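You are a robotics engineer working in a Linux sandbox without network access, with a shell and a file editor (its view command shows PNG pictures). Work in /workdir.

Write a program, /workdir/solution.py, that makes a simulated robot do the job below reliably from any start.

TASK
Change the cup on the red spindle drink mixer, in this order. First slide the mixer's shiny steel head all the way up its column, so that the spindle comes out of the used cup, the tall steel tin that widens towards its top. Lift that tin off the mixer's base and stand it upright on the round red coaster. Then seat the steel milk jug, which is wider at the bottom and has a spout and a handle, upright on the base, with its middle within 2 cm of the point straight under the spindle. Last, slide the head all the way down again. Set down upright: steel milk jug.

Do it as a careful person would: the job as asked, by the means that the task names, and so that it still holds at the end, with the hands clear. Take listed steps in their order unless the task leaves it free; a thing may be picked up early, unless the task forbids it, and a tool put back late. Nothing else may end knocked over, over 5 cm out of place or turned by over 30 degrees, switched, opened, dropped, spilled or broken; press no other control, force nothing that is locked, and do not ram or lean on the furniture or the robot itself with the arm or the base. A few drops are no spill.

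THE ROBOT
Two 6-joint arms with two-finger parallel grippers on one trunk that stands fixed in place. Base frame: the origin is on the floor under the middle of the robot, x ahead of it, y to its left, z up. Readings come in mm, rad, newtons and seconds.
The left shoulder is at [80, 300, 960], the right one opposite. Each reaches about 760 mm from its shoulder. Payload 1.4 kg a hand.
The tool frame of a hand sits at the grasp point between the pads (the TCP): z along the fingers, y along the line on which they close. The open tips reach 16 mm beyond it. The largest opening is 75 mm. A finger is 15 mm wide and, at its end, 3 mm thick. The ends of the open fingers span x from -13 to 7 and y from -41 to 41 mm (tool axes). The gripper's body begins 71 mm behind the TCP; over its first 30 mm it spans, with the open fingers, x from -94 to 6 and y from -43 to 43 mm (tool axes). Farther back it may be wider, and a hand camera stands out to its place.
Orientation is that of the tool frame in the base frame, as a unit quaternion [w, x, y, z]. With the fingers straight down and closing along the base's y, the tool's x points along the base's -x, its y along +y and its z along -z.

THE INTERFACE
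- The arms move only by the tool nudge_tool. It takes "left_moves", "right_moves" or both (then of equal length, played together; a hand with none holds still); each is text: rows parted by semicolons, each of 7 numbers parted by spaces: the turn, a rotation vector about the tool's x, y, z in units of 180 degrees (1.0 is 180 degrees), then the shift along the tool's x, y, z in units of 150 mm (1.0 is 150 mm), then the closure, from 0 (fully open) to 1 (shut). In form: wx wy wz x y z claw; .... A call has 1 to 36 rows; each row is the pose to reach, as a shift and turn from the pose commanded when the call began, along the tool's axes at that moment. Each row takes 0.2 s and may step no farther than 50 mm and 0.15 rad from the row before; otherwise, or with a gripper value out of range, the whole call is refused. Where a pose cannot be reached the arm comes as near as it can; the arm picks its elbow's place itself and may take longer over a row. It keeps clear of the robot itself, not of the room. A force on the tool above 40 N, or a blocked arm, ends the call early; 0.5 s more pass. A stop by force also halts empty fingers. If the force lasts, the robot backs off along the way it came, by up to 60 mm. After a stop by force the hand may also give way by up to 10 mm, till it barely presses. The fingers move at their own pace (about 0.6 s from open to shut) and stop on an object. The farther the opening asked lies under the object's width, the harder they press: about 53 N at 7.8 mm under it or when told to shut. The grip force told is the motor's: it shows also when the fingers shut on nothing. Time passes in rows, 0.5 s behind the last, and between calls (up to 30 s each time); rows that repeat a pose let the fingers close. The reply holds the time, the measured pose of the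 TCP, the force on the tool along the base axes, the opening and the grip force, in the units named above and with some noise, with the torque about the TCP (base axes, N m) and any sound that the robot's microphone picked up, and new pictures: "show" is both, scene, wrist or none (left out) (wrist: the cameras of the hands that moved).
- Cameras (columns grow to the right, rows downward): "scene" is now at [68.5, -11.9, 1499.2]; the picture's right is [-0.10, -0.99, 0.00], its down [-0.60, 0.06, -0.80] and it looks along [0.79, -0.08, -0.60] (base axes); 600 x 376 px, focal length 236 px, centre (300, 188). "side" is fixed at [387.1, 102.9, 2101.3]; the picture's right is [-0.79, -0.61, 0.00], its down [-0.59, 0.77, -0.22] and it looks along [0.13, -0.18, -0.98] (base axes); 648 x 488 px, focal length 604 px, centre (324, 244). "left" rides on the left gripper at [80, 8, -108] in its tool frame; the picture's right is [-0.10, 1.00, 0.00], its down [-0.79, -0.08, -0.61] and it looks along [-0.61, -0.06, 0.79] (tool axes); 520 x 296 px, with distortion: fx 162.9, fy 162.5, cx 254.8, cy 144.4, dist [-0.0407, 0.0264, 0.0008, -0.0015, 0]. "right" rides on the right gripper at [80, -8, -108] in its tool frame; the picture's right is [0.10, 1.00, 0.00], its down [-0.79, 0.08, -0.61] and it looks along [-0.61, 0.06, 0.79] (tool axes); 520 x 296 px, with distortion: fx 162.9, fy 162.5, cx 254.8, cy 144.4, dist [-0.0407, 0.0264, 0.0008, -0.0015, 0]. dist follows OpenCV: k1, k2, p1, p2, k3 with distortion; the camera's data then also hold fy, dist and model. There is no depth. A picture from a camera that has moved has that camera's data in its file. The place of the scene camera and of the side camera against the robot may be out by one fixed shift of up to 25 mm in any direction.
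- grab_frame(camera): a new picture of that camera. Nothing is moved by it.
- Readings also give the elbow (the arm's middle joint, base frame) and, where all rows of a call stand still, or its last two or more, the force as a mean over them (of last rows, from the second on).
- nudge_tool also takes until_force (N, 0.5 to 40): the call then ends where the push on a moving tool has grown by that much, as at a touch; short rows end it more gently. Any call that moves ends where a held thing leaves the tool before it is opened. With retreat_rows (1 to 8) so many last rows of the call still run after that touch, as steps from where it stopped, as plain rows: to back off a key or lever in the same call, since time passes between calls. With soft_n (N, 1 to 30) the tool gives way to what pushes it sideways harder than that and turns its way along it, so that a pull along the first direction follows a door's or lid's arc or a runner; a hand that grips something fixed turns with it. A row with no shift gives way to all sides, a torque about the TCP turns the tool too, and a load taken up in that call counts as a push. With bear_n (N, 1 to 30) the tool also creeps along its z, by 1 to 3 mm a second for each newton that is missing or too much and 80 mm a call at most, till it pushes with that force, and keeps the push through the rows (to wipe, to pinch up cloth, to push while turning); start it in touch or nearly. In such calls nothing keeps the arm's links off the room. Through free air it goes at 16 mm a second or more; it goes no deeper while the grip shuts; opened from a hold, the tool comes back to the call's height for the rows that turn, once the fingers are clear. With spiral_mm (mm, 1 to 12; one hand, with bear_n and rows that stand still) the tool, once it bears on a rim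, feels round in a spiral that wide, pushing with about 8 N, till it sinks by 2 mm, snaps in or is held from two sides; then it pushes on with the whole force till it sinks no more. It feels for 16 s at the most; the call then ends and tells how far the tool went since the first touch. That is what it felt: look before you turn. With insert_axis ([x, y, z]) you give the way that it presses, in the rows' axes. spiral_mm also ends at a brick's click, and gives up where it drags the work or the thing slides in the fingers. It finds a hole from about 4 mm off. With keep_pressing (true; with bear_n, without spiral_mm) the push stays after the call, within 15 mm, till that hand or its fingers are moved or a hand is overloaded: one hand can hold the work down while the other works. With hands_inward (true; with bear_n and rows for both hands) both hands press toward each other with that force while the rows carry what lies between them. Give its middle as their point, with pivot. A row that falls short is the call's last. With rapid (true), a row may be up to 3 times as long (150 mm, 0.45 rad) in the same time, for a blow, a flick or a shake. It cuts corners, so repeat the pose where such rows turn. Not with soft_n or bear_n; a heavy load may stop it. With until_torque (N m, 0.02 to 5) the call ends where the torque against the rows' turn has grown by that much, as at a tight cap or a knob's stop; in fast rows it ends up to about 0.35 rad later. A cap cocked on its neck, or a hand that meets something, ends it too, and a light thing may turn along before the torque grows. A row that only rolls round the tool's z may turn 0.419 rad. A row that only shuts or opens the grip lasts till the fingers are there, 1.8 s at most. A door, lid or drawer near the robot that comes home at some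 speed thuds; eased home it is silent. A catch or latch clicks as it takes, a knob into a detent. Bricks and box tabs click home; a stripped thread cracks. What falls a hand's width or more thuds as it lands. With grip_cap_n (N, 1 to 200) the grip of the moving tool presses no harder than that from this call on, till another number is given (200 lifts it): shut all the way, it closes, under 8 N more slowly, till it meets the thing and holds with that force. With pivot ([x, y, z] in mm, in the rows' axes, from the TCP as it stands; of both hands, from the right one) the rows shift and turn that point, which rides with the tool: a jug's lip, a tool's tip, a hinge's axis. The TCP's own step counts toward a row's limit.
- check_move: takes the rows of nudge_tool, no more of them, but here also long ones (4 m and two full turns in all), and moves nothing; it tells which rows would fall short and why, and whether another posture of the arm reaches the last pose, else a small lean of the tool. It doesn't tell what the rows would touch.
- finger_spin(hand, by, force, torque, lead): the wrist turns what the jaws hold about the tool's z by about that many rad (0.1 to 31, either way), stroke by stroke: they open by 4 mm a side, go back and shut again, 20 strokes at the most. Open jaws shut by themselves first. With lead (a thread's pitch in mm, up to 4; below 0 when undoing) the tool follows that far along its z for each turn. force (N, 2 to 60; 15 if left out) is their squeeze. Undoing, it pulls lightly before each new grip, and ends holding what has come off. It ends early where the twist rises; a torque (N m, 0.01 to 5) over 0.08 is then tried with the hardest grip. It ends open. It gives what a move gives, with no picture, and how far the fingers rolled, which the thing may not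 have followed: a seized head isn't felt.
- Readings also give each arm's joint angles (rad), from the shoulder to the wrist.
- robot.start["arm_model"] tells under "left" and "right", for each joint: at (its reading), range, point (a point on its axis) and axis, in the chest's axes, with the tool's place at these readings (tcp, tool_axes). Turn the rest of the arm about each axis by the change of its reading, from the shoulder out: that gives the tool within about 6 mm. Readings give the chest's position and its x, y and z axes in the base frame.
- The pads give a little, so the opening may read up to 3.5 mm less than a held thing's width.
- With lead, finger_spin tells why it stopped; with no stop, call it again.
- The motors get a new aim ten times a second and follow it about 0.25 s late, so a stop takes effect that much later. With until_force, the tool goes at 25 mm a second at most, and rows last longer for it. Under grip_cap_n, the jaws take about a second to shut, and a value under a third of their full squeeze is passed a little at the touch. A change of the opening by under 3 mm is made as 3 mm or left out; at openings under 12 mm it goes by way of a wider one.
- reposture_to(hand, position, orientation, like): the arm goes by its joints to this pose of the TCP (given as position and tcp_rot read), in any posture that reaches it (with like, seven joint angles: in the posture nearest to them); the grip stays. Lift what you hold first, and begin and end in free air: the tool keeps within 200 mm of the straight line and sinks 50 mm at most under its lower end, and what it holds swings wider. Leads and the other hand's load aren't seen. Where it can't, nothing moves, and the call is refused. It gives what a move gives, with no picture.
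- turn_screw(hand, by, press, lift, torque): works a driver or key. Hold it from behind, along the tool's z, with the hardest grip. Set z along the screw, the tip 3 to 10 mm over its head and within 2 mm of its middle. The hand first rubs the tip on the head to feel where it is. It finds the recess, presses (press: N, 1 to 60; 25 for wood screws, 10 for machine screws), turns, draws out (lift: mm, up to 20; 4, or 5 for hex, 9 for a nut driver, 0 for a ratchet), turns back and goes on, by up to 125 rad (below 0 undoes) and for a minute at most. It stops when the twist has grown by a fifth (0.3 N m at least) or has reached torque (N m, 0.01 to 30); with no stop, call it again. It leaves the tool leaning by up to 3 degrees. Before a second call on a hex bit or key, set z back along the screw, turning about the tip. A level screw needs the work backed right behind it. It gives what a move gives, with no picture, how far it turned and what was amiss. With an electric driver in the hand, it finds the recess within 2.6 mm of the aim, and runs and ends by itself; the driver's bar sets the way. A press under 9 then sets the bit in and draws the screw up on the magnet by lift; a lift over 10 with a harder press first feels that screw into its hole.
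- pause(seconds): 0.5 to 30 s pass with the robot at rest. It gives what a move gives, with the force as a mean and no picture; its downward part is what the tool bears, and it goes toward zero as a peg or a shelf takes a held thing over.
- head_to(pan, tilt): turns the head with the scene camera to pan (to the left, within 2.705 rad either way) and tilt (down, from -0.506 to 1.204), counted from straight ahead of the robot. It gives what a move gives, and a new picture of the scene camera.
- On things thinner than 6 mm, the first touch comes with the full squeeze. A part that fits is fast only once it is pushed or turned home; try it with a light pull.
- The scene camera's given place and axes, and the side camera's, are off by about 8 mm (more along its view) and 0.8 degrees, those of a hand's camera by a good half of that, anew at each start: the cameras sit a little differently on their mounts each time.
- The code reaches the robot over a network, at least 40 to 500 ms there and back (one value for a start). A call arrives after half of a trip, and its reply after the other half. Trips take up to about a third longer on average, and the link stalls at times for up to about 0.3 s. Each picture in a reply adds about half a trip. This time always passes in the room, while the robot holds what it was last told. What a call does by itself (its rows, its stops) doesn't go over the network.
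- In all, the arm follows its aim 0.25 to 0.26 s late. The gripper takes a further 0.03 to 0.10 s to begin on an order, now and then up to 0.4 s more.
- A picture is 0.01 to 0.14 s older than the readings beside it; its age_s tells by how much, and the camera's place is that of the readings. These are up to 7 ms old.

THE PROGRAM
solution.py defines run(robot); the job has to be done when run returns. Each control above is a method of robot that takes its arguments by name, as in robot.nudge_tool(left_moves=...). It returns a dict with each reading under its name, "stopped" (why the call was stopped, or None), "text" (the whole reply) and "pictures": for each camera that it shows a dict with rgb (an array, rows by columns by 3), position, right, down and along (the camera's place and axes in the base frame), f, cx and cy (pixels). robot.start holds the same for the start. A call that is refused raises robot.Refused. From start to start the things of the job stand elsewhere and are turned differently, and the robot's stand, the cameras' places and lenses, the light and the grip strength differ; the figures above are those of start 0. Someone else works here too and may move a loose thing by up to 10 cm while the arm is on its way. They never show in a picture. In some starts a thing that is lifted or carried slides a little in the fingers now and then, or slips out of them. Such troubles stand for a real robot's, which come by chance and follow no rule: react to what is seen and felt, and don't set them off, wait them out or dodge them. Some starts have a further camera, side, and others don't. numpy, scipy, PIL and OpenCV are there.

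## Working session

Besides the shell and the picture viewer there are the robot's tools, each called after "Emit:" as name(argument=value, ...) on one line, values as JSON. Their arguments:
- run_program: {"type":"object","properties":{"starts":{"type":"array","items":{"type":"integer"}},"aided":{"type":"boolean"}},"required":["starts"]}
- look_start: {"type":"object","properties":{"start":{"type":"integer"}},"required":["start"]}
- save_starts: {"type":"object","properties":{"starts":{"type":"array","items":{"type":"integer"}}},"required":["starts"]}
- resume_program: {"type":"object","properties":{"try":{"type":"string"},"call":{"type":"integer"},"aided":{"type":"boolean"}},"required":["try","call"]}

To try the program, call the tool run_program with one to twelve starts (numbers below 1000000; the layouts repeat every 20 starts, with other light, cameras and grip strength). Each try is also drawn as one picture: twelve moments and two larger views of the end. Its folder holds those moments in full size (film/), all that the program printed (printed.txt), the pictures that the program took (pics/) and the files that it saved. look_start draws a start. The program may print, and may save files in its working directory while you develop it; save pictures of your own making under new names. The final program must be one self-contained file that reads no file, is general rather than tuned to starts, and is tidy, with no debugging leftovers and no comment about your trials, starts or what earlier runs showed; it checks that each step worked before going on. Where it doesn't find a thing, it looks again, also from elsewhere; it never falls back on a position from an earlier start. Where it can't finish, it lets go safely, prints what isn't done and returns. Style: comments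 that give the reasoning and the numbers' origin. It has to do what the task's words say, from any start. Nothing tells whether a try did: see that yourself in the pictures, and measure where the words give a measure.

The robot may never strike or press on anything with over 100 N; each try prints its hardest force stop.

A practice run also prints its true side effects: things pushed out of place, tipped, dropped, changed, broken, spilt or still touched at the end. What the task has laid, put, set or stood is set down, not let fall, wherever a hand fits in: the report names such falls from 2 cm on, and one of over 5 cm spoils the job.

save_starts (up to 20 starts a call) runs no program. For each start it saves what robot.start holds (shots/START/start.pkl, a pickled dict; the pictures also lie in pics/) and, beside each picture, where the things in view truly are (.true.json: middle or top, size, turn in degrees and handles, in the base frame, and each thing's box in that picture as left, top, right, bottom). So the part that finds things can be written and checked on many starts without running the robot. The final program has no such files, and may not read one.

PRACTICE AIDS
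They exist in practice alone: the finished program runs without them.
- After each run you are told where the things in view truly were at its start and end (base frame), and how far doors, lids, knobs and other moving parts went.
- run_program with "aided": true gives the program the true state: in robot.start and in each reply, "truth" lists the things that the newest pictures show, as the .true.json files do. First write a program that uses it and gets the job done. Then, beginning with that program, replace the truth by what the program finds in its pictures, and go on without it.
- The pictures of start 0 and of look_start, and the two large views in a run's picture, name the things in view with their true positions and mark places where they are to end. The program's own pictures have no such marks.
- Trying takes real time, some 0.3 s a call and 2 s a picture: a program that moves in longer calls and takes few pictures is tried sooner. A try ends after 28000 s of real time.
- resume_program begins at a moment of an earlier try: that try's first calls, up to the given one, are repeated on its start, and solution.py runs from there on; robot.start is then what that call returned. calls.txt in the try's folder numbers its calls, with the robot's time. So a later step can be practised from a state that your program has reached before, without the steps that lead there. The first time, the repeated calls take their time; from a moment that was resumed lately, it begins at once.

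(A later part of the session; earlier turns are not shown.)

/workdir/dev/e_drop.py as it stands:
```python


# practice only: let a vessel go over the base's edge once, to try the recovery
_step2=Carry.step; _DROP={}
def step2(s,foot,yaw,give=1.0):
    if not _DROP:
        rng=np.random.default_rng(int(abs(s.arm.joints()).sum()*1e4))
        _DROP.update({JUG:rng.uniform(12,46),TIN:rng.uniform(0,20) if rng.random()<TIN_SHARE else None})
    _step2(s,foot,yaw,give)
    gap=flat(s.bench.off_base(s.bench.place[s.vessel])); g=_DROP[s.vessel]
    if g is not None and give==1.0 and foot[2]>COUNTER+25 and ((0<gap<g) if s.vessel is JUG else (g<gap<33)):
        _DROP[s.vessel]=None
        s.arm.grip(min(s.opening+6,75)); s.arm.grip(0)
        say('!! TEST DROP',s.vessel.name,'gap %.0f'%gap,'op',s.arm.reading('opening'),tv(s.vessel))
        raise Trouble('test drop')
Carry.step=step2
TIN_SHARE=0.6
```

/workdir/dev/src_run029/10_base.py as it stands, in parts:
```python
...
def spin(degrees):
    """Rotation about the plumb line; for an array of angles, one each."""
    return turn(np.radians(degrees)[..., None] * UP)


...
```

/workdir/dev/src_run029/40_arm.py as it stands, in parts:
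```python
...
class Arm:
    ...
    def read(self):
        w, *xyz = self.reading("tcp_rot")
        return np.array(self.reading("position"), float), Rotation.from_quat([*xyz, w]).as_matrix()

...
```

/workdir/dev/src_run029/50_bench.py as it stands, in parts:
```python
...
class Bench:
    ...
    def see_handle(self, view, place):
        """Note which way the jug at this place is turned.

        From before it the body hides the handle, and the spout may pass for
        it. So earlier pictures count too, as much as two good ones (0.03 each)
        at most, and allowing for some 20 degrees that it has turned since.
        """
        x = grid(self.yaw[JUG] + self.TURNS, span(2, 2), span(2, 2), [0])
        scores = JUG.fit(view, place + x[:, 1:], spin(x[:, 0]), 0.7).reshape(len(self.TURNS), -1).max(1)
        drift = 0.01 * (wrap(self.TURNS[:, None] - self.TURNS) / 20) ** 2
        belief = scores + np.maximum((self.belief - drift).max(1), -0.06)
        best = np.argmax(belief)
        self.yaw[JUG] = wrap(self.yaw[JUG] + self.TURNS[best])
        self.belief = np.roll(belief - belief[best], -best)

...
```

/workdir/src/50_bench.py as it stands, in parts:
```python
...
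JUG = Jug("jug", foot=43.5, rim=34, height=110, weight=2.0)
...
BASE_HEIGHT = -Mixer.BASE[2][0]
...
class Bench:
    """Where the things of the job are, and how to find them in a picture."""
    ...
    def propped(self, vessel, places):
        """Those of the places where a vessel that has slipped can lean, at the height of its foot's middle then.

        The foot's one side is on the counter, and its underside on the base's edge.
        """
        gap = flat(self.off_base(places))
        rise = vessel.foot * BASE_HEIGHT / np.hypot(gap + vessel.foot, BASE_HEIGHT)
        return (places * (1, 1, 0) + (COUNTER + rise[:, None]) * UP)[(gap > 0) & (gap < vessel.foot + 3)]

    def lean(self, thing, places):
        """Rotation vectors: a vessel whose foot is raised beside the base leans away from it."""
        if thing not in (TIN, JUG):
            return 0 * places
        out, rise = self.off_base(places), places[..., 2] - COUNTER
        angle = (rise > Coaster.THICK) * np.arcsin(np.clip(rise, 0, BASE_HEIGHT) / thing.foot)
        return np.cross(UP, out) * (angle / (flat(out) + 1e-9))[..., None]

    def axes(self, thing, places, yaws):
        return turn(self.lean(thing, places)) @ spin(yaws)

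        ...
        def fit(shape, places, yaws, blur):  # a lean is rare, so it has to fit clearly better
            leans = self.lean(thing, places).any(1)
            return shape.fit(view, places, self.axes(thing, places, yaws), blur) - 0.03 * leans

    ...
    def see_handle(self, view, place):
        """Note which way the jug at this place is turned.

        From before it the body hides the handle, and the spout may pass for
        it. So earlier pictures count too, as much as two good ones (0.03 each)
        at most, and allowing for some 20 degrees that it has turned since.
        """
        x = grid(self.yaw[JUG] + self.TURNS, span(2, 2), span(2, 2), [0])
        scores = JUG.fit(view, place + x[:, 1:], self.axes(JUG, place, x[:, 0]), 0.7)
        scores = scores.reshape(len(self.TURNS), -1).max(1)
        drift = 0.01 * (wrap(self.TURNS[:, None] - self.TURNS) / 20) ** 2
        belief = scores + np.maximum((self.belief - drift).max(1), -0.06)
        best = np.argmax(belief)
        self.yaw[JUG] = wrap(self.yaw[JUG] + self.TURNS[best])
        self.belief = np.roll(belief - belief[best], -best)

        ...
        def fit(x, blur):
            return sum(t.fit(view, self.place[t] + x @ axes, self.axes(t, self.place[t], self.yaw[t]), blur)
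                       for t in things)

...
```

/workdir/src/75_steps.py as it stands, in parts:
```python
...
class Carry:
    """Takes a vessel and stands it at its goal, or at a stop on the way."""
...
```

```bash
cd /workdir; python3 - <<'E'
def sub(p,*pairs):
    s=open(p).read()
    for a,b in pairs:
        assert s.count(a)==1,(p,a,s.count(a))
        s=s.replace(a,b)
    open(p,'w').write(s)
sub('src/50_bench.py',
('''        The foot's one side is on the counter, and its underside on the base's edge.
''','''        Its underside lies on the base's edge. Its rounded side touches the counter 0.85 radii from its middle.
'''),
('np.hypot(gap + vessel.foot, BASE_HEIGHT)','np.hypot(gap + 0.85 * vessel.foot, BASE_HEIGHT)'),
('''        at most, and allowing for some 20 degrees that it has turned since.
        """
''','''        at most, and allowing for some 20 degrees that it has turned since.
        The outline of a leaning jug fits too loosely to tell.
        """
        if self.lean(JUG, place).any():
            return
'''),
('''        scores = JUG.fit(view, place + x[:, 1:], self.axes(JUG, place, x[:, 0]), 0.7)
        scores = scores.reshape(len(self.TURNS), -1).max(1)
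''','''        scores = JUG.fit(view, place + x[:, 1:], spin(x[:, 0]), 0.7).reshape(len(self.TURNS), -1).max(1)
'''),
)
E
dev/build.sh; python3 dev/q2.py 029_start224 283; dev/build.sh dev/log.py dev/e_drop.py; python3 dev/t2.py 10 | cut -c1-200
```

```text
mixer [ 702. -192.  920.]
291_scene.png tin [590. 317. 900.] jug [-26. 101.  -6.] 0.30 lean [-18.  -0.   0.] yaw 0 | upright [188. -20. -20.] 0.15
292_scene.png tin [589. 318. 900.] jug [-25. 104.  -7.] 0.32 lean [-17.  -0.   0.] yaw 0 | upright [154.  -7. -20.] 0.11
293_scene.png tin [591. 318. 900.] jug [-22. 102.  -6.] 0.29 lean [-18.  -0.   0.] yaw 0 | upright [178. -21. -20.] 0.13
298_scene.png tin [589. 317. 900.] jug [-23. 104.  -7.] 0.31 lean [-17.  -0.   0.] yaw 0 | upright [150. -11. -20.] 0.17
299_scene.png tin [589. 318. 900.] jug [-22. 105.  -7.] 0.31 lean [-17.  -0.   0.] yaw 0 | upright [175. -14. -20.] 0.14
300_scene.png tin [590. 318. 900.] jug [-24. 104.  -7.] 0.35 lean [-17.  -0.   0.] yaw 0 | upright [169. -17. -20.] 0.12
10 M670,-290 J585,-137 C578,238 | jug r+0 p20 10>20 640,-125 h10 n0/5 | tin r-1 p35 -10>30 535,-5 h30 n10/27 | tin l+1 p45 -30>-10 - h20 n0/17 | jug r+0 p20 20>0 - h30 n11/12 34s
```

Emit:
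run_program(starts=[222,223,230,232,233,228,231,215,216,217,218,219], aided=true)

```text
start 222: the program ran to its end; ended at 648 s after 274 calls; force stops 0; side effects: none; picture: runs/031_start222/film.png
truly, at the start (base frame, mm): mixer head middle [634.0, -190.0, 1215.0], slid to -0.0 (shut 0.0, open 120.0); mixing tin middle [620.0, -190.0, 985.0], turned 0.0 degrees; cork coaster middle [493.0, 143.0, 902.0], turned 9.0 degrees; steel milk jug middle [551.0, 13.0, 955.0], turned 0.0 degrees; drink mixer base top [620.0, -190.0, 920.0], turned -90.0 degrees; mixer spindle middle [620.0, -190.0, 1038.0], turned to 0.0 degrees (shut 0.0, open 360.0); drink mixer middle [655.0, -190.0, 1116.0], turned -90.0 degrees; rocks glass middle [730.0, 210.0, 943.0], turned 0.0 degrees
truly, at the end (base frame, mm): mixer head middle [634.0, -190.0, 1215.0], slid to -0.0 (shut 0.0, open 120.0); mixing tin middle [492.0, 143.0, 970.0], turned 23.0 degrees; cork coaster middle [493.0, 143.0, 902.0], turned 9.0 degrees; steel milk jug middle [629.0, -185.0, 975.0], turned 13.0 degrees; drink mixer base top [620.0, -190.0, 920.0], turned -90.0 degrees; mixer spindle middle [620.0, -190.0, 1038.0], turned to 0.0 degrees (shut 0.0, open 360.0)
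truly, parts that move: mixer head slides from 0 (shut) to 120 (open) mm: -0 at the start, -0 to 120 on the way, -0 at the end; mixer spindle turns from 0 (shut) to 360 (open) degrees: 0 at the start, 0 to 0 on the way, 0 at the end; mixer speed knob turns from 0 (shut) to 120 (open) degrees: 0 at the start, 0 to 0 on the way, 0 at the end; garnish drawer slides from 0 (shut) to 400 (open) mm: 0 at the start, 0 to 0 on the way, 0 at the end; press ram slides from 0 (shut) to 75 (open) mm: -0 at the start, -0 to -0 on the way, -0 at the end
Trouble: the right hand's camera doesn't show the jug where it stood.
Trouble: the tin has slid in the fingers.
Trouble: test drop.
Done.

start 223: the program ran to its end; ended at 400 s after 157 calls; force stops 0; side effects: mixing tin tipped; picture: runs/031_start223/film.png
truly, at the start (base frame, mm): mixer head middle [684.0, -240.0, 1215.0], slid to -0.0 (shut 0.0, open 120.0); mixing tin middle [670.0, -240.0, 985.0], turned 0.0 degrees; cork coaster middle [535.0, 252.0, 902.0], turned -80.0 degrees; steel milk jug middle [594.0, 44.0, 955.0], turned 0.0 degrees; drink mixer base top [670.0, -240.0, 920.0], turned -90.0 degrees; mixer spindle middle [670.0, -240.0, 1038.0], turned to 0.0 degrees (shut 0.0, open 360.0); mixer speed knob middle [760.0, -295.0, 933.0], turned to 0.0 degrees (shut 0.0, open 120.0); drink mixer middle [705.0, -240.0, 1116.0], turned -90.0 degrees; rocks glass middle [780.0, 160.0, 943.0], turned 0.0 degrees; rocks glass middle [800.0, 380.0, 943.0], turned 0.0 degrees; garnish drawer middle [692.0, -26.0, 751.0], slid to 0.0 (shut 0.0, open 400.0)
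truly, at the end (base frame, mm): mixer head middle [684.0, -240.0, 1334.0], slid to 119.4 (shut 0.0, open 120.0); mixing tin middle [517.0, -178.0, 936.0], turned 66.0 degrees; cork coaster middle [535.0, 252.0, 902.0], turned -80.0 degrees; steel milk jug middle [660.0, -9.0, 955.0], turned 14.0 degrees; drink mixer base top [670.0, -240.0, 920.0], turned -90.0 degrees; mixer spindle middle [670.0, -240.0, 1157.0], turned to -0.0 degrees (shut 0.0, open 360.0)
truly, parts that move: mixer head slides from 0 (shut) to 120 (open) mm: -0 at the start, -0 to 120 on the way, 119.4 at the end; mixer spindle turns from 0 (shut) to 360 (open) degrees: 0 at the start, 0 to 0 on the way, -0 at the end; mixer speed knob turns from 0 (shut) to 120 (open) degrees: 0 at the start, 0 to 0 on the way, 0 at the end; garnish drawer slides from 0 (shut) to 400 (open) mm: 0 at the start, 0 to 0 on the way, 0 at the end; press ram slides from 0 (shut) to 75 (open) mm: -0 at the start, -0 to -0 on the way, -0 at the end
Trouble: the right hand is held up.
Trouble: the right arm was stopped: out of reach.
Trouble: no arm has a clear way for the tin.
Trouble: no arm has a clear way for the tin.
Trouble: no arm has a clear way for the tin.
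Trouble: no arm has a clear way for the tin.
Not done: stand the tin on the coaster; seat the jug under the spindle; slide the head down.

start 230: the program ran to its end; ended at 740 s after 309 calls; force stops 0; side effects: none; picture: runs/031_start230/film.png
truly, at the start (base frame, mm): mixer head middle [684.0, -290.0, 1215.0], slid to -0.0 (shut 0.0, open 120.0); mixing tin middle [670.0, -290.0, 985.0], turned 0.0 degrees; cork coaster middle [578.0, 238.0, 902.0], turned -142.0 degrees; steel milk jug middle [601.0, -137.0, 955.0], turned 0.0 degrees; drink mixer base top [670.0, -290.0, 920.0], turned -90.0 degrees; mixer spindle middle [670.0, -290.0, 1038.0], turned to 0.0 degrees (shut 0.0, open 360.0); drink mixer middle [705.0, -290.0, 1116.0], turned -90.0 degrees; garnish drawer middle [692.0, -76.0, 751.0], slid to 0.0 (shut 0.0, open 400.0); rocks glass middle [800.0, 330.0, 943.0], turned 0.0 degrees; rocks glass middle [780.0, 110.0, 943.0], turned 0.0 degrees; lime half middle [795.0, -100.0, 926.0], turned 0.0 degrees
truly, at the end (base frame, mm): mixer head middle [684.0, -290.0, 1215.0], slid to -0.0 (shut 0.0, open 120.0); mixing tin middle [579.0, 238.0, 970.0], turned 26.0 degrees; cork coaster middle [578.0, 238.0, 902.0], turned -142.0 degrees; steel milk jug middle [680.0, -288.0, 975.0], turned 9.0 degrees; drink mixer base top [670.0, -290.0, 920.0], turned -90.0 degrees; mixer spindle middle [670.0, -290.0, 1038.0], turned to -0.0 degrees (shut 0.0, open 360.0)
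truly, parts that move: mixer head slides from 0 (shut) to 120 (open) mm: -0 at the start, -0 to 120 on the way, -0 at the end; mixer spindle turns from 0 (shut) to 360 (open) degrees: 0 at the start, 0 to 0 on the way, -0 at the end; garnish drawer slides from 0 (shut) to 400 (open) mm: 0 at the start, 0 to 0 on the way, 0 at the end; mixer speed knob turns from 0 (shut) to 120 (open) degrees: 0 at the start, 0 to 0 on the way, 0 at the end; press ram slides from 0 (shut) to 75 (open) mm: -0 at the start, -0 to -0 on the way, -0 at the end; ice crusher crank turns from 0 (shut) to 360 (open) degrees: -0 at the start, -0 to -0 on the way, -0 at the end
Trouble: test drop.
Trouble: test drop.
Done.

start 232: the program ran to its end; ended at 504 s after 241 calls; force stops 0; side effects: none; picture: runs/031_start232/film.png
truly, at the start (base frame, mm): mixer head middle [634.0, -190.0, 1215.0], slid to -0.0 (shut 0.0, open 120.0); mixing tin middle [620.0, -190.0, 985.0], turned 0.0 degrees; cork coaster middle [472.0, 216.0, 902.0], turned -17.0 degrees; steel milk jug middle [547.0, -28.0, 955.0], turned 0.0 degrees; drink mixer base top [620.0, -190.0, 920.0], turned -90.0 degrees; mixer spindle middle [620.0, -190.0, 1038.0], turned to 0.0 degrees (shut 0.0, open 360.0); drink mixer middle [655.0, -190.0, 1116.0], turned -90.0 degrees; rocks glass middle [730.0, 210.0, 943.0], turned 0.0 degrees
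truly, at the end (base frame, mm): mixer head middle [634.0, -190.0, 1215.0], slid to -0.0 (shut 0.0, open 120.0); mixing tin middle [474.0, 220.0, 970.0], turned 2.0 degrees; cork coaster middle [472.0, 216.0, 902.0], turned -17.0 degrees; steel milk jug middle [631.0, -189.0, 975.0], turned -3.0 degrees; drink mixer base top [620.0, -190.0, 920.0], turned -90.0 degrees; mixer spindle middle [620.0, -190.0, 1038.0], turned to 0.0 degrees (shut 0.0, open 360.0)
truly, parts that move: mixer head slides from 0 (shut) to 120 (open) mm: -0 at the start, -0 to 120 on the way, -0 at the end; mixer spindle turns from 0 (shut) to 360 (open) degrees: 0 at the start, 0 to 0 on the way, 0 at the end; garnish drawer slides from 0 (shut) to 400 (open) mm: 0 at the start, 0 to 0 on the way, 0 at the end; mixer speed knob turns from 0 (shut) to 120 (open) degrees: 0 at the start, 0 to 0 on the way, 0 at the end; press ram slides from 0 (shut) to 75 (open) mm: -0 at the start, -0 to -0 on the way, -0 at the end
Trouble: the right hand's camera doesn't show the jug where it stood.
Trouble: test drop.
Done.

start 233: the program ran to its end; ended at 811 s after 380 calls; force stops 0; side effects: none; picture: runs/031_start233/film.png
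truly, at the start (base frame, mm): mixer head middle [684.0, -290.0, 1215.0], slid to -0.0 (shut 0.0, open 120.0); mixing tin middle [670.0, -290.0, 985.0], turned 0.0 degrees; cork coaster middle [535.0, 203.0, 902.0], turned 24.0 degrees; steel milk jug middle [641.0, -43.0, 955.0], turned 0.0 degrees; drink mixer base top [670.0, -290.0, 920.0], turned -90.0 degrees; mixer spindle middle [670.0, -290.0, 1038.0], turned to 0.0 degrees (shut 0.0, open 360.0); drink mixer middle [705.0, -290.0, 1116.0], turned -90.0 degrees; mixer speed knob middle [760.0, -345.0, 933.0], turned to 0.0 degrees (shut 0.0, open 120.0); garnish drawer middle [692.0, -76.0, 751.0], slid to 0.0 (shut 0.0, open 400.0); rocks glass middle [800.0, 330.0, 943.0], turned 0.0 degrees; rocks glass middle [780.0, 110.0, 943.0], turned 0.0 degrees; lime half middle [795.0, -100.0, 926.0], turned 0.0 degrees
truly, at the end (base frame, mm): mixer head middle [684.0, -290.0, 1215.0], slid to -0.0 (shut 0.0, open 120.0); mixing tin middle [543.0, 199.0, 970.0], turned -8.0 degrees; cork coaster middle [535.0, 203.0, 902.0], turned 24.0 degrees; steel milk jug middle [679.0, -286.0, 975.0], turned 22.0 degrees; drink mixer base top [670.0, -290.0, 920.0], turned -90.0 degrees; mixer spindle middle [670.0, -290.0, 1038.0], turned to 0.0 degrees (shut 0.0, open 360.0)
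truly, parts that move: mixer head slides from 0 (shut) to 120 (open) mm: -0 at the start, -0 to 120 on the way, -0 at the end; mixer spindle turns from 0 (shut) to 360 (open) degrees: 0 at the start, 0 to 0 on the way, 0 at the end; mixer speed knob turns from 0 (shut) to 120 (open) degrees: 0 at the start, 0 to 0 on the way, 0 at the end; garnish drawer slides from 0 (shut) to 400 (open) mm: 0 at the start, 0 to 0 on the way, 0 at the end; press ram slides from 0 (shut) to 75 (open) mm: -0 at the start, -0 to -0 on the way, -0 at the end
Trouble: the tin has slid in the fingers.
Trouble: test drop.
Trouble: the right hand is held up 13 mm from its aim.
Trouble: the jug has slid in the fingers.
Trouble: test drop.
Trouble: the right arm was stopped: stopped in row 1 (right hand): the held thing left the tool; the commanded pose is now the measured one.
Trouble: the right hand's camera doesn't show the jug where it stood.
Done.

start 228: the program ran to its end; ended at 622 s after 286 calls; force stops 0; side effects: milk pitcher tipped; picture: runs/031_start228/film.png
truly, at the start (base frame, mm): mixer head middle [684.0, -140.0, 1215.0], slid to -0.0 (shut 0.0, open 120.0); mixing tin middle [670.0, -140.0, 985.0], turned 0.0 degrees; cork coaster middle [625.0, 294.0, 902.0], turned -165.0 degrees; steel milk jug middle [620.0, 46.0, 955.0], turned 0.0 degrees; drink mixer base top [670.0, -140.0, 920.0], turned -90.0 degrees; mixer spindle middle [670.0, -140.0, 1038.0], turned to 0.0 degrees (shut 0.0, open 360.0); mixer speed knob middle [760.0, -195.0, 933.0], turned to 0.0 degrees (shut 0.0, open 120.0); rocks glass middle [780.0, 260.0, 943.0], turned 0.0 degrees; garnish drawer middle [692.0, 74.0, 751.0], slid to 0.0 (shut 0.0, open 400.0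); drink mixer middle [705.0, -140.0, 1116.0], turned -90.0 degrees; lime half middle [795.0, 125.0, 926.0], turned 0.0 degrees; rocks glass middle [800.0, 480.0, 943.0], turned 0.0 degrees
truly, at the end (base frame, mm): mixer head middle [684.0, -140.0, 1334.0], slid to 119.5 (shut 0.0, open 120.0); mixing tin middle [632.0, 295.0, 970.0], turned 108.0 degrees; cork coaster middle [625.0, 294.0, 902.0], turned -165.0 degrees; steel milk jug middle [654.0, 43.0, 942.0], turned 6.0 degrees; drink mixer base top [670.0, -140.0, 920.0], turned -90.0 degrees
truly, parts that move: mixer head slides from 0 (shut) to 120 (open) mm: -0 at the start, -0 to 120 on the way, 119.5 at the end; mixer spindle turns from 0 (shut) to 360 (open) degrees: 0 at the start, 0 to 0 on the way, -0 at the end; mixer speed knob turns from 0 (shut) to 120 (open) degrees: 0 at the start, 0 to 0 on the way, 0 at the end; garnish drawer slides from 0 (shut) to 400 (open) mm: 0 at the start, 0 to 0 on the way, 0 at the end; press ram slides from 0 (shut) to 75 (open) mm: -0 at the start, -0 to -0 on the way, -0 at the end; ice crusher crank turns from 0 (shut) to 360 (open) degrees: -0 at the start, -0 to -0 on the way, -0 at the end
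Trouble: the tin has slid in the fingers.
Trouble: the jug has slid in the fingers.
Trouble: test drop.
Trouble: no arm has a clear way for the jug.
Trouble: no arm has a clear way for the jug.
Trouble: no arm has a clear way for the jug.
Trouble: no arm has a clear way for the jug.
Not done: seat the jug under the spindle; slide the head down.

start 231: the program ran to its end; ended at 418 s after 197 calls; force stops 0; side effects: mixing tin tipped; mixing tin was dropped, not set down; picture: runs/031_start231/film.png
truly, at the start (base frame, mm): mixer head middle [734.0, -240.0, 1215.0], slid to -0.0 (shut 0.0, open 120.0); mixing tin middle [720.0, -240.0, 985.0], turned 0.0 degrees; cork coaster middle [708.0, 167.0, 902.0], turned -86.0 degrees; steel milk jug middle [570.0, -65.0, 955.0], turned 0.0 degrees; drink mixer base top [720.0, -240.0, 920.0], turned -90.0 degrees; mixer spindle middle [720.0, -240.0, 1038.0], turned to 0.0 degrees (shut 0.0, open 360.0); drink mixer middle [755.0, -240.0, 1116.0], turned -90.0 degrees
truly, at the end (base frame, mm): mixer head middle [734.0, -240.0, 1334.0], slid to 119.2 (shut 0.0, open 120.0); mixing tin middle [180.0, 121.0, 82.0], turned 31.0 degrees; cork coaster middle [708.0, 167.0, 902.0], turned -86.0 degrees; steel milk jug middle [705.0, -66.0, 955.0], turned 13.0 degrees; drink mixer base top [720.0, -240.0, 920.0], turned -90.0 degrees; mixer spindle middle [720.0, -240.0, 1157.0], turned to -0.0 degrees (shut 0.0, open 360.0)
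truly, parts that move: mixer head slides from 0 (shut) to 120 (open) mm: -0 at the start, -0 to 120 on the way, 119.2 at the end; mixer spindle turns from 0 (shut) to 360 (open) degrees: 0 at the start, 0 to 0 on the way, -0 at the end; mixer speed knob turns from 0 (shut) to 120 (open) degrees: 0 at the start, 0 to 0 on the way, 0 at the end; garnish drawer slides from 0 (shut) to 400 (open) mm: 0 at the start, 0 to 0 on the way, 0 at the end
Trouble: test drop.
Trouble: no picture shows the tin.
Trouble: no picture shows the tin.
Trouble: no picture shows the tin.
Trouble: no picture shows the tin.
Not done: stand the tin on the coaster; seat the jug under the spindle; slide the head down.

start 215: the program ran to its end; ended at 816 s after 330 calls; force stops 0; side effects: milk pitcher tipped; picture: runs/031_start215/film.png
truly, at the start (base frame, mm): mixer head middle [684.0, -190.0, 1215.0], slid to -0.0 (shut 0.0, open 120.0); mixing tin middle [670.0, -190.0, 985.0], turned 0.0 degrees; cork coaster middle [550.0, 237.0, 902.0], turned -57.0 degrees; steel milk jug middle [615.0, 71.0, 955.0], turned 0.0 degrees; drink mixer base top [670.0, -190.0, 920.0], turned -90.0 degrees; mixer spindle middle [670.0, -190.0, 1038.0], turned to 0.0 degrees (shut 0.0, open 360.0); mixer speed knob middle [760.0, -245.0, 933.0], turned to 0.0 degrees (shut 0.0, open 120.0); drink mixer middle [705.0, -190.0, 1116.0], turned -90.0 degrees; rocks glass middle [780.0, 210.0, 943.0], turned 0.0 degrees; garnish drawer middle [692.0, 24.0, 751.0], slid to 0.0 (shut 0.0, open 400.0); rocks glass middle [800.0, 430.0, 943.0], turned 0.0 degrees
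truly, at the end (base frame, mm): mixer head middle [684.0, -190.0, 1335.0], slid to 119.6 (shut 0.0, open 120.0); mixing tin middle [555.0, 237.0, 970.0], turned 23.0 degrees; cork coaster middle [550.0, 237.0, 902.0], turned -57.0 degrees; steel milk jug middle [664.0, -7.0, 942.0], turned -3.0 degrees; drink mixer base top [670.0, -190.0, 920.0], turned -90.0 degrees; mixer spindle middle [670.0, -190.0, 1157.0], turned to -0.0 degrees (shut 0.0, open 360.0)
truly, parts that move: mixer head slides from 0 (shut) to 120 (open) mm: -0 at the start, -0 to 120 on the way, 119.6 at the end; mixer spindle turns from 0 (shut) to 360 (open) degrees: 0 at the start, 0 to 0 on the way, -0 at the end; mixer speed knob turns from 0 (shut) to 120 (open) degrees: 0 at the start, 0 to 0 on the way, 0 at the end; garnish drawer slides from 0 (shut) to 400 (open) mm: 0 at the start, 0 to 0 on the way, 0 at the end; press ram slides from 0 (shut) to 75 (open) mm: -0 at the start, -0 to -0 on the way, -0 at the end
Trouble: test drop.
Trouble: the right hand is held up 15 mm from its aim.
Trouble: test drop.
Trouble: the hand's camera doesn't show the jug where it should stand.
Trouble: no arm has a clear way for the jug.
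Trouble: no arm has a clear way for the jug.
Trouble: no arm has a clear way for the jug.
Trouble: no arm has a clear way for the jug.
Trouble: no arm has a clear way for the jug.
Trouble: no arm has a clear way for the jug.
Not done: seat the jug under the spindle; slide the head down.

start 216: the program ran to its end; ended at 323 s after 111 calls; force stops 0; side effects: mixing tin tipped; picture: runs/031_start216/film.png
truly, at the start (base frame, mm): mixer head middle [734.0, -240.0, 1215.0], slid to -0.0 (shut 0.0, open 120.0); mixing tin middle [720.0, -240.0, 985.0], turned 0.0 degrees; cork coaster middle [588.0, 240.0, 902.0], turned 40.0 degrees; steel milk jug middle [619.0, 11.0, 955.0], turned 0.0 degrees; drink mixer base top [720.0, -240.0, 920.0], turned -90.0 degrees; mixer spindle middle [720.0, -240.0, 1038.0], turned to 0.0 degrees (shut 0.0, open 360.0); drink mixer middle [755.0, -240.0, 1116.0], turned -90.0 degrees
truly, at the end (base frame, mm): mixer head middle [734.0, -240.0, 1335.0], slid to 119.7 (shut 0.0, open 120.0); mixing tin middle [-1070.0, -1109.0, 36.0], turned -36.0 degrees; cork coaster middle [588.0, 240.0, 902.0], turned 40.0 degrees; steel milk jug middle [708.0, -75.0, 955.0], turned 13.0 degrees; drink mixer base top [720.0, -240.0, 920.0], turned -90.0 degrees
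truly, parts that move: mixer head slides from 0 (shut) to 120 (open) mm: -0 at the start, -0 to 120 on the way, 119.7 at the end; mixer spindle turns from 0 (shut) to 360 (open) degrees: 0 at the start, 0 to 0 on the way, -0 at the end; mixer speed knob turns from 0 (shut) to 120 (open) degrees: 0 at the start, 0 to 0 on the way, 0 at the end; garnish drawer slides from 0 (shut) to 400 (open) mm: 0 at the start, 0 to 0 on the way, 0 at the end; press ram slides from 0 (shut) to 75 (open) mm: -0 at the start, -0 to -0 on the way, -0 at the end
Trouble: test drop.
Trouble: no arm has a clear way for the tin.
Trouble: no arm has a clear way for the tin.
Trouble: no arm has a clear way for the tin.
Trouble: no arm has a clear way for the tin.
Not done: stand the tin on the coaster; seat the jug under the spindle; slide the head down.

start 217: the program ran to its end; ended at 414 s after 205 calls; force stops 0; side effects: none; picture: runs/031_start217/film.png
truly, at the start (base frame, mm): mixer head middle [634.0, -190.0, 1215.0], slid to -0.0 (shut 0.0, open 120.0); mixing tin middle [620.0, -190.0, 985.0], turned 0.0 degrees; cork coaster middle [518.0, 156.0, 902.0], turned 23.0 degrees; steel milk jug middle [601.0, -30.0, 955.0], turned 0.0 degrees; drink mixer base top [620.0, -190.0, 920.0], turned -90.0 degrees; mixer spindle middle [620.0, -190.0, 1038.0], turned to 0.0 degrees (shut 0.0, open 360.0); mixer speed knob middle [710.0, -245.0, 933.0], turned to 0.0 degrees (shut 0.0, open 120.0); drink mixer middle [655.0, -190.0, 1116.0], turned -90.0 degrees; rocks glass middle [730.0, 210.0, 943.0], turned 0.0 degrees
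truly, at the end (base frame, mm): mixer head middle [634.0, -190.0, 1215.0], slid to -0.0 (shut 0.0, open 120.0); mixing tin middle [521.0, 157.0, 970.0], turned 22.0 degrees; cork coaster middle [518.0, 156.0, 902.0], turned 23.0 degrees; steel milk jug middle [632.0, -190.0, 975.0], turned 8.0 degrees; drink mixer base top [620.0, -190.0, 920.0], turned -90.0 degrees; mixer spindle middle [620.0, -190.0, 1038.0], turned to 0.0 degrees (shut 0.0, open 360.0)
truly, parts that move: mixer head slides from 0 (shut) to 120 (open) mm: -0 at the start, -0 to 120 on the way, -0 at the end; mixer spindle turns from 0 (shut) to 360 (open) degrees: 0 at the start, 0 to 0 on the way, 0 at the end; mixer speed knob turns from 0 (shut) to 120 (open) degrees: 0 at the start, 0 to 0 on the way, 0 at the end; garnish drawer slides from 0 (shut) to 400 (open) mm: 0 at the start, 0 to 0 on the way, 0 at the end; press ram slides from 0 (shut) to 75 (open) mm: -0 at the start, -0 to -0 on the way, -0 at the end
Trouble: the right hand's camera doesn't show the tin where it stood.
Trouble: test drop.
Done.

start 218: the program ran to its end; ended at 336 s after 150 calls; force stops 0; side effects: mixing tin tipped; mixing tin was dropped, not set down; mixing tin was let fall 4 cm into its place; picture: runs/031_start218/film.png
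truly, at the start (base frame, mm): mixer head middle [734.0, -240.0, 1215.0], slid to -0.0 (shut 0.0, open 120.0); mixing tin middle [720.0, -240.0, 985.0], turned 0.0 degrees; cork coaster middle [681.0, 168.0, 902.0], turned 32.0 degrees; steel milk jug middle [624.0, -14.0, 955.0], turned 0.0 degrees; drink mixer base top [720.0, -240.0, 920.0], turned -90.0 degrees; mixer spindle middle [720.0, -240.0, 1038.0], turned to 0.0 degrees (shut 0.0, open 360.0); drink mixer middle [755.0, -240.0, 1116.0], turned -90.0 degrees
truly, at the end (base frame, mm): mixer head middle [734.0, -240.0, 1335.0], slid to 119.8 (shut 0.0, open 120.0); mixing tin middle [556.0, -235.0, 935.0], turned 82.0 degrees; cork coaster middle [681.0, 168.0, 902.0], turned 32.0 degrees; steel milk jug middle [709.0, -67.0, 955.0], turned 23.0 degrees; drink mixer base top [720.0, -240.0, 920.0], turned -90.0 degrees; mixer spindle middle [720.0, -240.0, 1158.0], turned to 0.0 degrees (shut 0.0, open 360.0)
truly, parts that move: mixer head slides from 0 (shut) to 120 (open) mm: -0 at the start, -0 to 120 on the way, 119.8 at the end; mixer spindle turns from 0 (shut) to 360 (open) degrees: 0 at the start, 0 to 0 on the way, 0 at the end; mixer speed knob turns from 0 (shut) to 120 (open) degrees: 0 at the start, 0 to 0 on the way, 0 at the end; garnish drawer slides from 0 (shut) to 400 (open) mm: 0 at the start, 0 to 0 on the way, 0 at the end; press ram slides from 0 (shut) to 75 (open) mm: -0 at the start, -0 to -0 on the way, -0 at the end
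Trouble: test drop.
Trouble: no picture shows the tin.
Trouble: no picture shows the tin.
Trouble: no picture shows the tin.
Trouble: no picture shows the tin.
Not done: stand the tin on the coaster; seat the jug under the spindle; slide the head down.

start 219: the program ran to its end; ended at 520 s after 168 calls; force stops 0; side effects: mixing tin tipped; picture: runs/031_start219/film.png
truly, at the start (base frame, mm): mixer head middle [684.0, -190.0, 1215.0], slid to -0.0 (shut 0.0, open 120.0); mixing tin middle [670.0, -190.0, 985.0], turned 0.0 degrees; cork coaster middle [522.0, 323.0, 902.0], turned 78.0 degrees; steel milk jug middle [622.0, 95.0, 955.0], turned 0.0 degrees; drink mixer base top [670.0, -190.0, 920.0], turned -90.0 degrees; mixer spindle middle [670.0, -190.0, 1038.0], turned to 0.0 degrees (shut 0.0, open 360.0); mixer speed knob middle [760.0, -245.0, 933.0], turned to 0.0 degrees (shut 0.0, open 120.0); drink mixer middle [705.0, -190.0, 1116.0], turned -90.0 degrees; rocks glass middle [780.0, 210.0, 943.0], turned 0.0 degrees; garnish drawer middle [692.0, 24.0, 751.0], slid to 0.0 (shut 0.0, open 400.0); rocks glass middle [800.0, 430.0, 943.0], turned 0.0 degrees
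truly, at the end (base frame, mm): mixer head middle [684.0, -190.0, 1334.0], slid to 119.2 (shut 0.0, open 120.0); mixing tin middle [-398.0, -507.0, 36.0], turned -29.0 degrees; cork coaster middle [522.0, 323.0, 902.0], turned 78.0 degrees; steel milk jug middle [661.0, -13.0, 955.0], turned 0.0 degrees; drink mixer base top [670.0, -190.0, 920.0], turned -90.0 degrees; mixer spindle middle [670.0, -190.0, 1157.0], turned to 0.0 degrees (shut 0.0, open 360.0)
truly, parts that move: mixer head slides from 0 (shut) to 120 (open) mm: -0 at the start, -0 to 120 on the way, 119.2 at the end; mixer spindle turns from 0 (shut) to 360 (open) degrees: 0 at the start, 0 to 0 on the way, 0 at the end; mixer speed knob turns from 0 (shut) to 120 (open) degrees: 0 at the start, 0 to 0 on the way, 0 at the end; garnish drawer slides from 0 (shut) to 400 (open) mm: 0 at the start, 0 to 0 on the way, 0 at the end; press ram slides from 0 (shut) to 75 (open) mm: -0 at the start, -0 to -0 on the way, -0 at the end
Trouble: the right hand's camera doesn't show the tin where it stood.
Trouble: the right hand is held up.
Trouble: no picture shows the tin.
Trouble: no arm has a clear way for the tin.
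Trouble: no arm has a clear way for the tin.
Trouble: no arm has a clear way for the tin.
Trouble: no arm has a clear way for the tin.
Not done: stand the tin on the coaster; seat the jug under the spindle; slide the head down.
```

```bash
cd /workdir; grep -h "TEST DROP" runs/031_*/dbg.txt -H | sed 's/runs\/031_//; s/dbg.txt//' | sed -E 's/ +/ /g' | cut -c1-120; for s in 223 219; do echo == $s; grep -n "" runs/031_start$s/dbg.txt | grep -B16 -A6 -m1 "hand is held up" | sed -E 's/^[0-9]+://; s/ +/ /g; s/\[ /[/g; s/\. /  /g; s/ +/ /g; s/\.\]/]/g' | grep -v "disp\|find\|YAW" | cut -c1-165; done
```

```text
start215/:237.5 87 !! TEST DROP tin gap 17 op 0.0 T[ 567. -134. 900.] tilt 0 yaw 14.0
start215/:538.1 236 !! TEST DROP jug gap 11 op 0.0 T[648. -6.2 884. ] tilt 94 yaw -3.0
start216/:220.7 88 !! TEST DROP tin gap 20 op 0.0 T[ -94. -568. 49.] tilt 107 yaw -114.0
start217/:271.9 135 !! TEST DROP jug gap 41 op 0.0 T[587. -61.1 900. ] tilt 0 yaw 4.0
start218/:211.8 93 !! TEST DROP tin gap 4 op 0.0 T[ 556. -235. 870.] tilt 85 yaw 82.0
start219/:266.8 103 !! TEST DROP tin gap 20 op 1.8 T[ 597. -218. 916.] tilt 4 yaw -45.0
start222/:490.4 206 !! TEST DROP jug gap 41 op 0.0 T[585. -57.5 900. ] tilt 0 yaw 20.0
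start223/:216.2 94 !! TEST DROP tin gap 20 op 2.7 T[ 597. -209. 912.] tilt 9 yaw -47.0
start228/:531.6 253 !! TEST DROP jug gap 10 op 0.0 T[638.1 41.3 884. ] tilt 94 yaw 6.0
start230/:248.5 93 !! TEST DROP tin gap 5 op 2.2 T[ 602. -273. 919.] tilt 2 yaw -10.0
start230/:561.9 240 !! TEST DROP jug gap 26 op 0.0 T[ 637.7 -164.7 893. ] tilt 17 yaw 17.0
start231/:285.7 140 !! TEST DROP tin gap 18 op 0.0 T[180. 121. 16.] tilt 85 yaw 31.0
start232/:365.1 177 !! TEST DROP jug gap 11 op 0.0 T[585.3 -77.9 896. ] tilt 23 yaw -11.0
start233/:217.9 87 !! TEST DROP tin gap 20 op 5.4 T[ 591. -255. 919.] tilt 2 yaw -22.0
start233/:596.5 284 !! TEST DROP jug gap 11 op 0.0 T[ 644.1 -178.4 896. ] tilt 23 yaw 5.0
== 223
189.3 76 align right shift [5.9 11.3 -1.6] bend [2.4 -1.8 -0.8] true shift [7.2 3.3 -1.6] mount [5.5 -3 0.8]
189.3 76 hover foot [614.5 -231.9 952.2] op 74.9 trim [0 -1.1 -6.3] T[670 -240 920] tilt 0 yaw 0.0
196.9 81 grip 0 9.1 51.9 T[669 -243 919] tilt 2 yaw 6.0 T[644.5 -12.9 900 ] tilt 0 yaw 14.0
198.7 82 step foot [669.9 -240.9 928.3] op 9.1 miss [-0.8 0.9 1.7] trim [2 -2.7 1 ] go ---+++ T[666 -244 928] tilt 1 yaw 6.0
198.7 83 HANG [-4.9 -3.2 0.9 0 -1.1 0 ] bend [2.4 -2 -0.8] handle -0 T[666 -244 928] tilt 1 yaw 6.0
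201.0 84 step foot [657.9 -238.7 918.3] op 8.7 miss [-3.3 1.3 11.7] trim [-1.7 1.1 4.4] go +-+-++ T[658 -241 920] tilt 1 yaw 3.0
202.8 85 step foot [642.3 -227.3 925.3] op 8.7 miss [1.5 2.3 4.7] trim [-1.8 2.2 7.5] go +-+-++ T[644 -230 927] tilt 1 yaw -2.0
204.2 86 step foot [634.2 -213.7 928.6] op 8.7 miss [2.1 -0.1 1.4] trim [-0.8 2.4 8.6] go +-+-++ T[636 -217 929] tilt 2 yaw -5.0
207.4 88 step foot [622.5 -209.2 928.7] op 8.7 miss [2.5 -0.8 1.3] trim [0 1.6 9.4] go +-+-++ T[625 -212 929] tilt 1 yaw -5.0
208.8 89 step foot [609.6 -210.9 931.3] op 8.7 miss [0.4 0.9 -1.3] trim [0.5 2.2 8.6] go +-+-++ T[611 -213 931] tilt 2 yaw -5.0
210.2 90 step foot [594.8 -210.3 931 ] op 8.7 miss [0.2 0.3 -1 ] trim [0.6 2.4 7.8] go +-+-++ T[597 -213 931] tilt 2 yaw -5.0
211.6 91 step foot [580.3 -210.2 930.3] op 8.7 miss [-0.3 0.2 -0.3] trim [0.8 2.6 7.6] go +-+-++ T[582 -213 930] tilt 3 yaw -5.0
214.4 93 grip 15.1 14.8 0.3 T[575 -212 912] tilt 6 yaw -17.0 T[644.5 -12.9 900 ] tilt 0 yaw 14.0
216.2 94 grip 0 2.7 51.7 T[597 -209 912] tilt 9 yaw -47.0 T[644.5 -12.9 900 ] tilt 0 yaw 14.0
216.2 94 !! TEST DROP tin gap 20 op 2.7 T[597 -209 912] tilt 9 yaw -47.0
216.2 94 !! TROUBLE in bring test drop
218.0 95 !! TROUBLE in step the right hand is held up
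218.0 95 step foot [570.3 -209.7 953.1] op 2.7 miss [-5.9 -0 -23.1] trim [-6.6 -2.6 -11.1] go +-+-++ T[589 -211 936] tilt 10 yaw -48.0
219.2 96 step foot [571 -209.4 954.8] op 2.7 miss [-0.7 -0.3 -6.7] trim [-3.1 -4.1 -22.2] go -+-+-+ T[589 -209 938] tilt 10 yaw -47.0
220.4 97 step foot [570 -209 950.6] op 2.7 miss [0.3 -0.7 -0.8] trim [-4.1 -4.7 -27.4] go -++--+ T[589 -208 934] tilt 9 yaw -47.0
221.7 98 step foot [569.6 -209.8 946 ] op 2.7 miss [0.6 0.1 -0.4] trim [-6.4 -5.2 -16.8] go --+--+ T[589 -209 929] tilt 9 yaw -47.0
222.9 99 step foot [570.5 -209.4 939.6] op 2.7 miss [-0.2 -0.3 1.5] trim [-6.5 -5.3 -15.8] go --+--+ T[589 -209 922] tilt 9 yaw -47.0
224.1 100 step foot [572 -209.4 936.9] op 2.7 miss [-1.7 -0.4 -2.4] trim [-7.2 -5.6 -17.4] go --+--+ T[590 -209 920] tilt 10 yaw -47.0
== 219
240.3 88 align right shift [15.3 3.6 -0.5] bend [-0.2 -1.5 0.1] true shift [8.3 -1.7 -0.5] mount [4.8 -1.5 -3 ]
240.3 88 hover foot [604.7 -205.4 952 ] op 74.8 trim [2.2 -0.4 -6.1] T[651 -214 920] tilt 0 yaw 0.0
249.7 93 grip 0 8.2 60.4 T[651 -215 919] tilt 1 yaw 1.0 T[645 -13 900] tilt 0 yaw 0.0
251.6 94 step foot [651.8 -215.4 925.1] op 8.2 miss [0.8 1.6 4.9] trim [2.3 -1 -0.6] go -+-+-- T[649 -217 925] tilt 1 yaw 1.0
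253.0 95 step foot [652.5 -214 928.1] op 8.2 miss [0.1 0.2 1.9] trim [0.3 -0.7 13.3] go ---+-+ T[649 -216 927] tilt 1 yaw 1.0
253.0 96 HANG [-2.7 -2 -0.5 0.5 0.7 10 ] bend [0.1 -1.2 -1 ] handle -1 T[649 -216 927] tilt 1 yaw 1.0
256.1 97 step foot [626.7 -221 929.5] op 8.2 miss [0.1 2 0.5] trim [0 -0 9.1] go --+--- T[628 -220 929] tilt 1 yaw 1.0
260.0 99 step foot [610.6 -221.2 931.9] op 8.2 miss [-0.6 1.2 -1.9] trim [-0.4 0.5 7.7] go --+--- T[612 -221 931] tilt 1 yaw 2.0
261.7 100 step foot [594.3 -217.5 930.1] op 8.2 miss [0.7 -2.5 -0.1] trim [-0.2 2.5 7.7] go +-+--+ T[596 -219 930] tilt 1 yaw 2.0
263.3 101 step foot [580.2 -220.7 931 ] op 8.2 miss [-0.2 0.7 -1 ] trim [-0.3 1.4 7 ] go +-+-++ T[581 -222 931] tilt 1 yaw 1.0
265.0 102 grip 14.2 14.2 0.1 T[585 -219 911] tilt 9 yaw -24.0 T[645 -13 900] tilt 0 yaw 0.0
266.8 103 grip 0 1.8 59.8 T[597 -218 916] tilt 4 yaw -45.0 T[645 -13 900] tilt 0 yaw 0.0
266.8 103 !! TEST DROP tin gap 20 op 1.8 T[597 -218 916] tilt 4 yaw -45.0
266.8 103 !! TROUBLE in bring test drop
268.5 104 step foot [588.4 -218 941.2] op 1.8 miss [-10 -1.6 -11.2] trim [-5.4 0.9 -19.1] go +++++- T[597 -218 916] tilt 4 yaw -45.0
270.3 105 step foot [573.7 -218.6 940.2] op 1.8 miss [-8.7 -1.4 -10.2] trim [-10 0.5 -14.7] go +-+++- T[582 -218 915] tilt 4 yaw -45.0
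272.6 106 !! TROUBLE in step the right hand is held up
272.6 106 step foot [571.9 -218.6 937.8] op 1.8 miss [-21.9 -1.4 -27.8] trim [-16 0.5 -32 ] go +-+-+- T[578 -219 910] tilt 7 yaw -45.0
274.5 107 step foot [573.7 -219 938.9] op 1.8 miss [-1.8 0.5 -6.2] trim [-13.1 1.2 -42.4] go ++-++- T[584 -218 916] tilt 3 yaw -45.0
275.9 108 step foot [573.8 -218.8 939.2] op 1.8 miss [-1.9 0.2 -5.3] trim [-13.6 1.4 -46.1] go ++-++- T[584 -218 917] tilt 3 yaw -45.0
277.4 109 !! TROUBLE in step the right hand is held up
277.4 109 step foot [574.4 -218.7 938.7] op 1.8 miss [-2.5 0.1 -4.5] trim [-16.5 1.2 -55.1] go +++++- T[584 -218 917] tilt 2 yaw -45.0
280.9 111 grip 28.0 28.0 0.0 T[562 -234 904] tilt 12 yaw -12.0 T[645 -13 900] tilt 0 yaw 0.0
```

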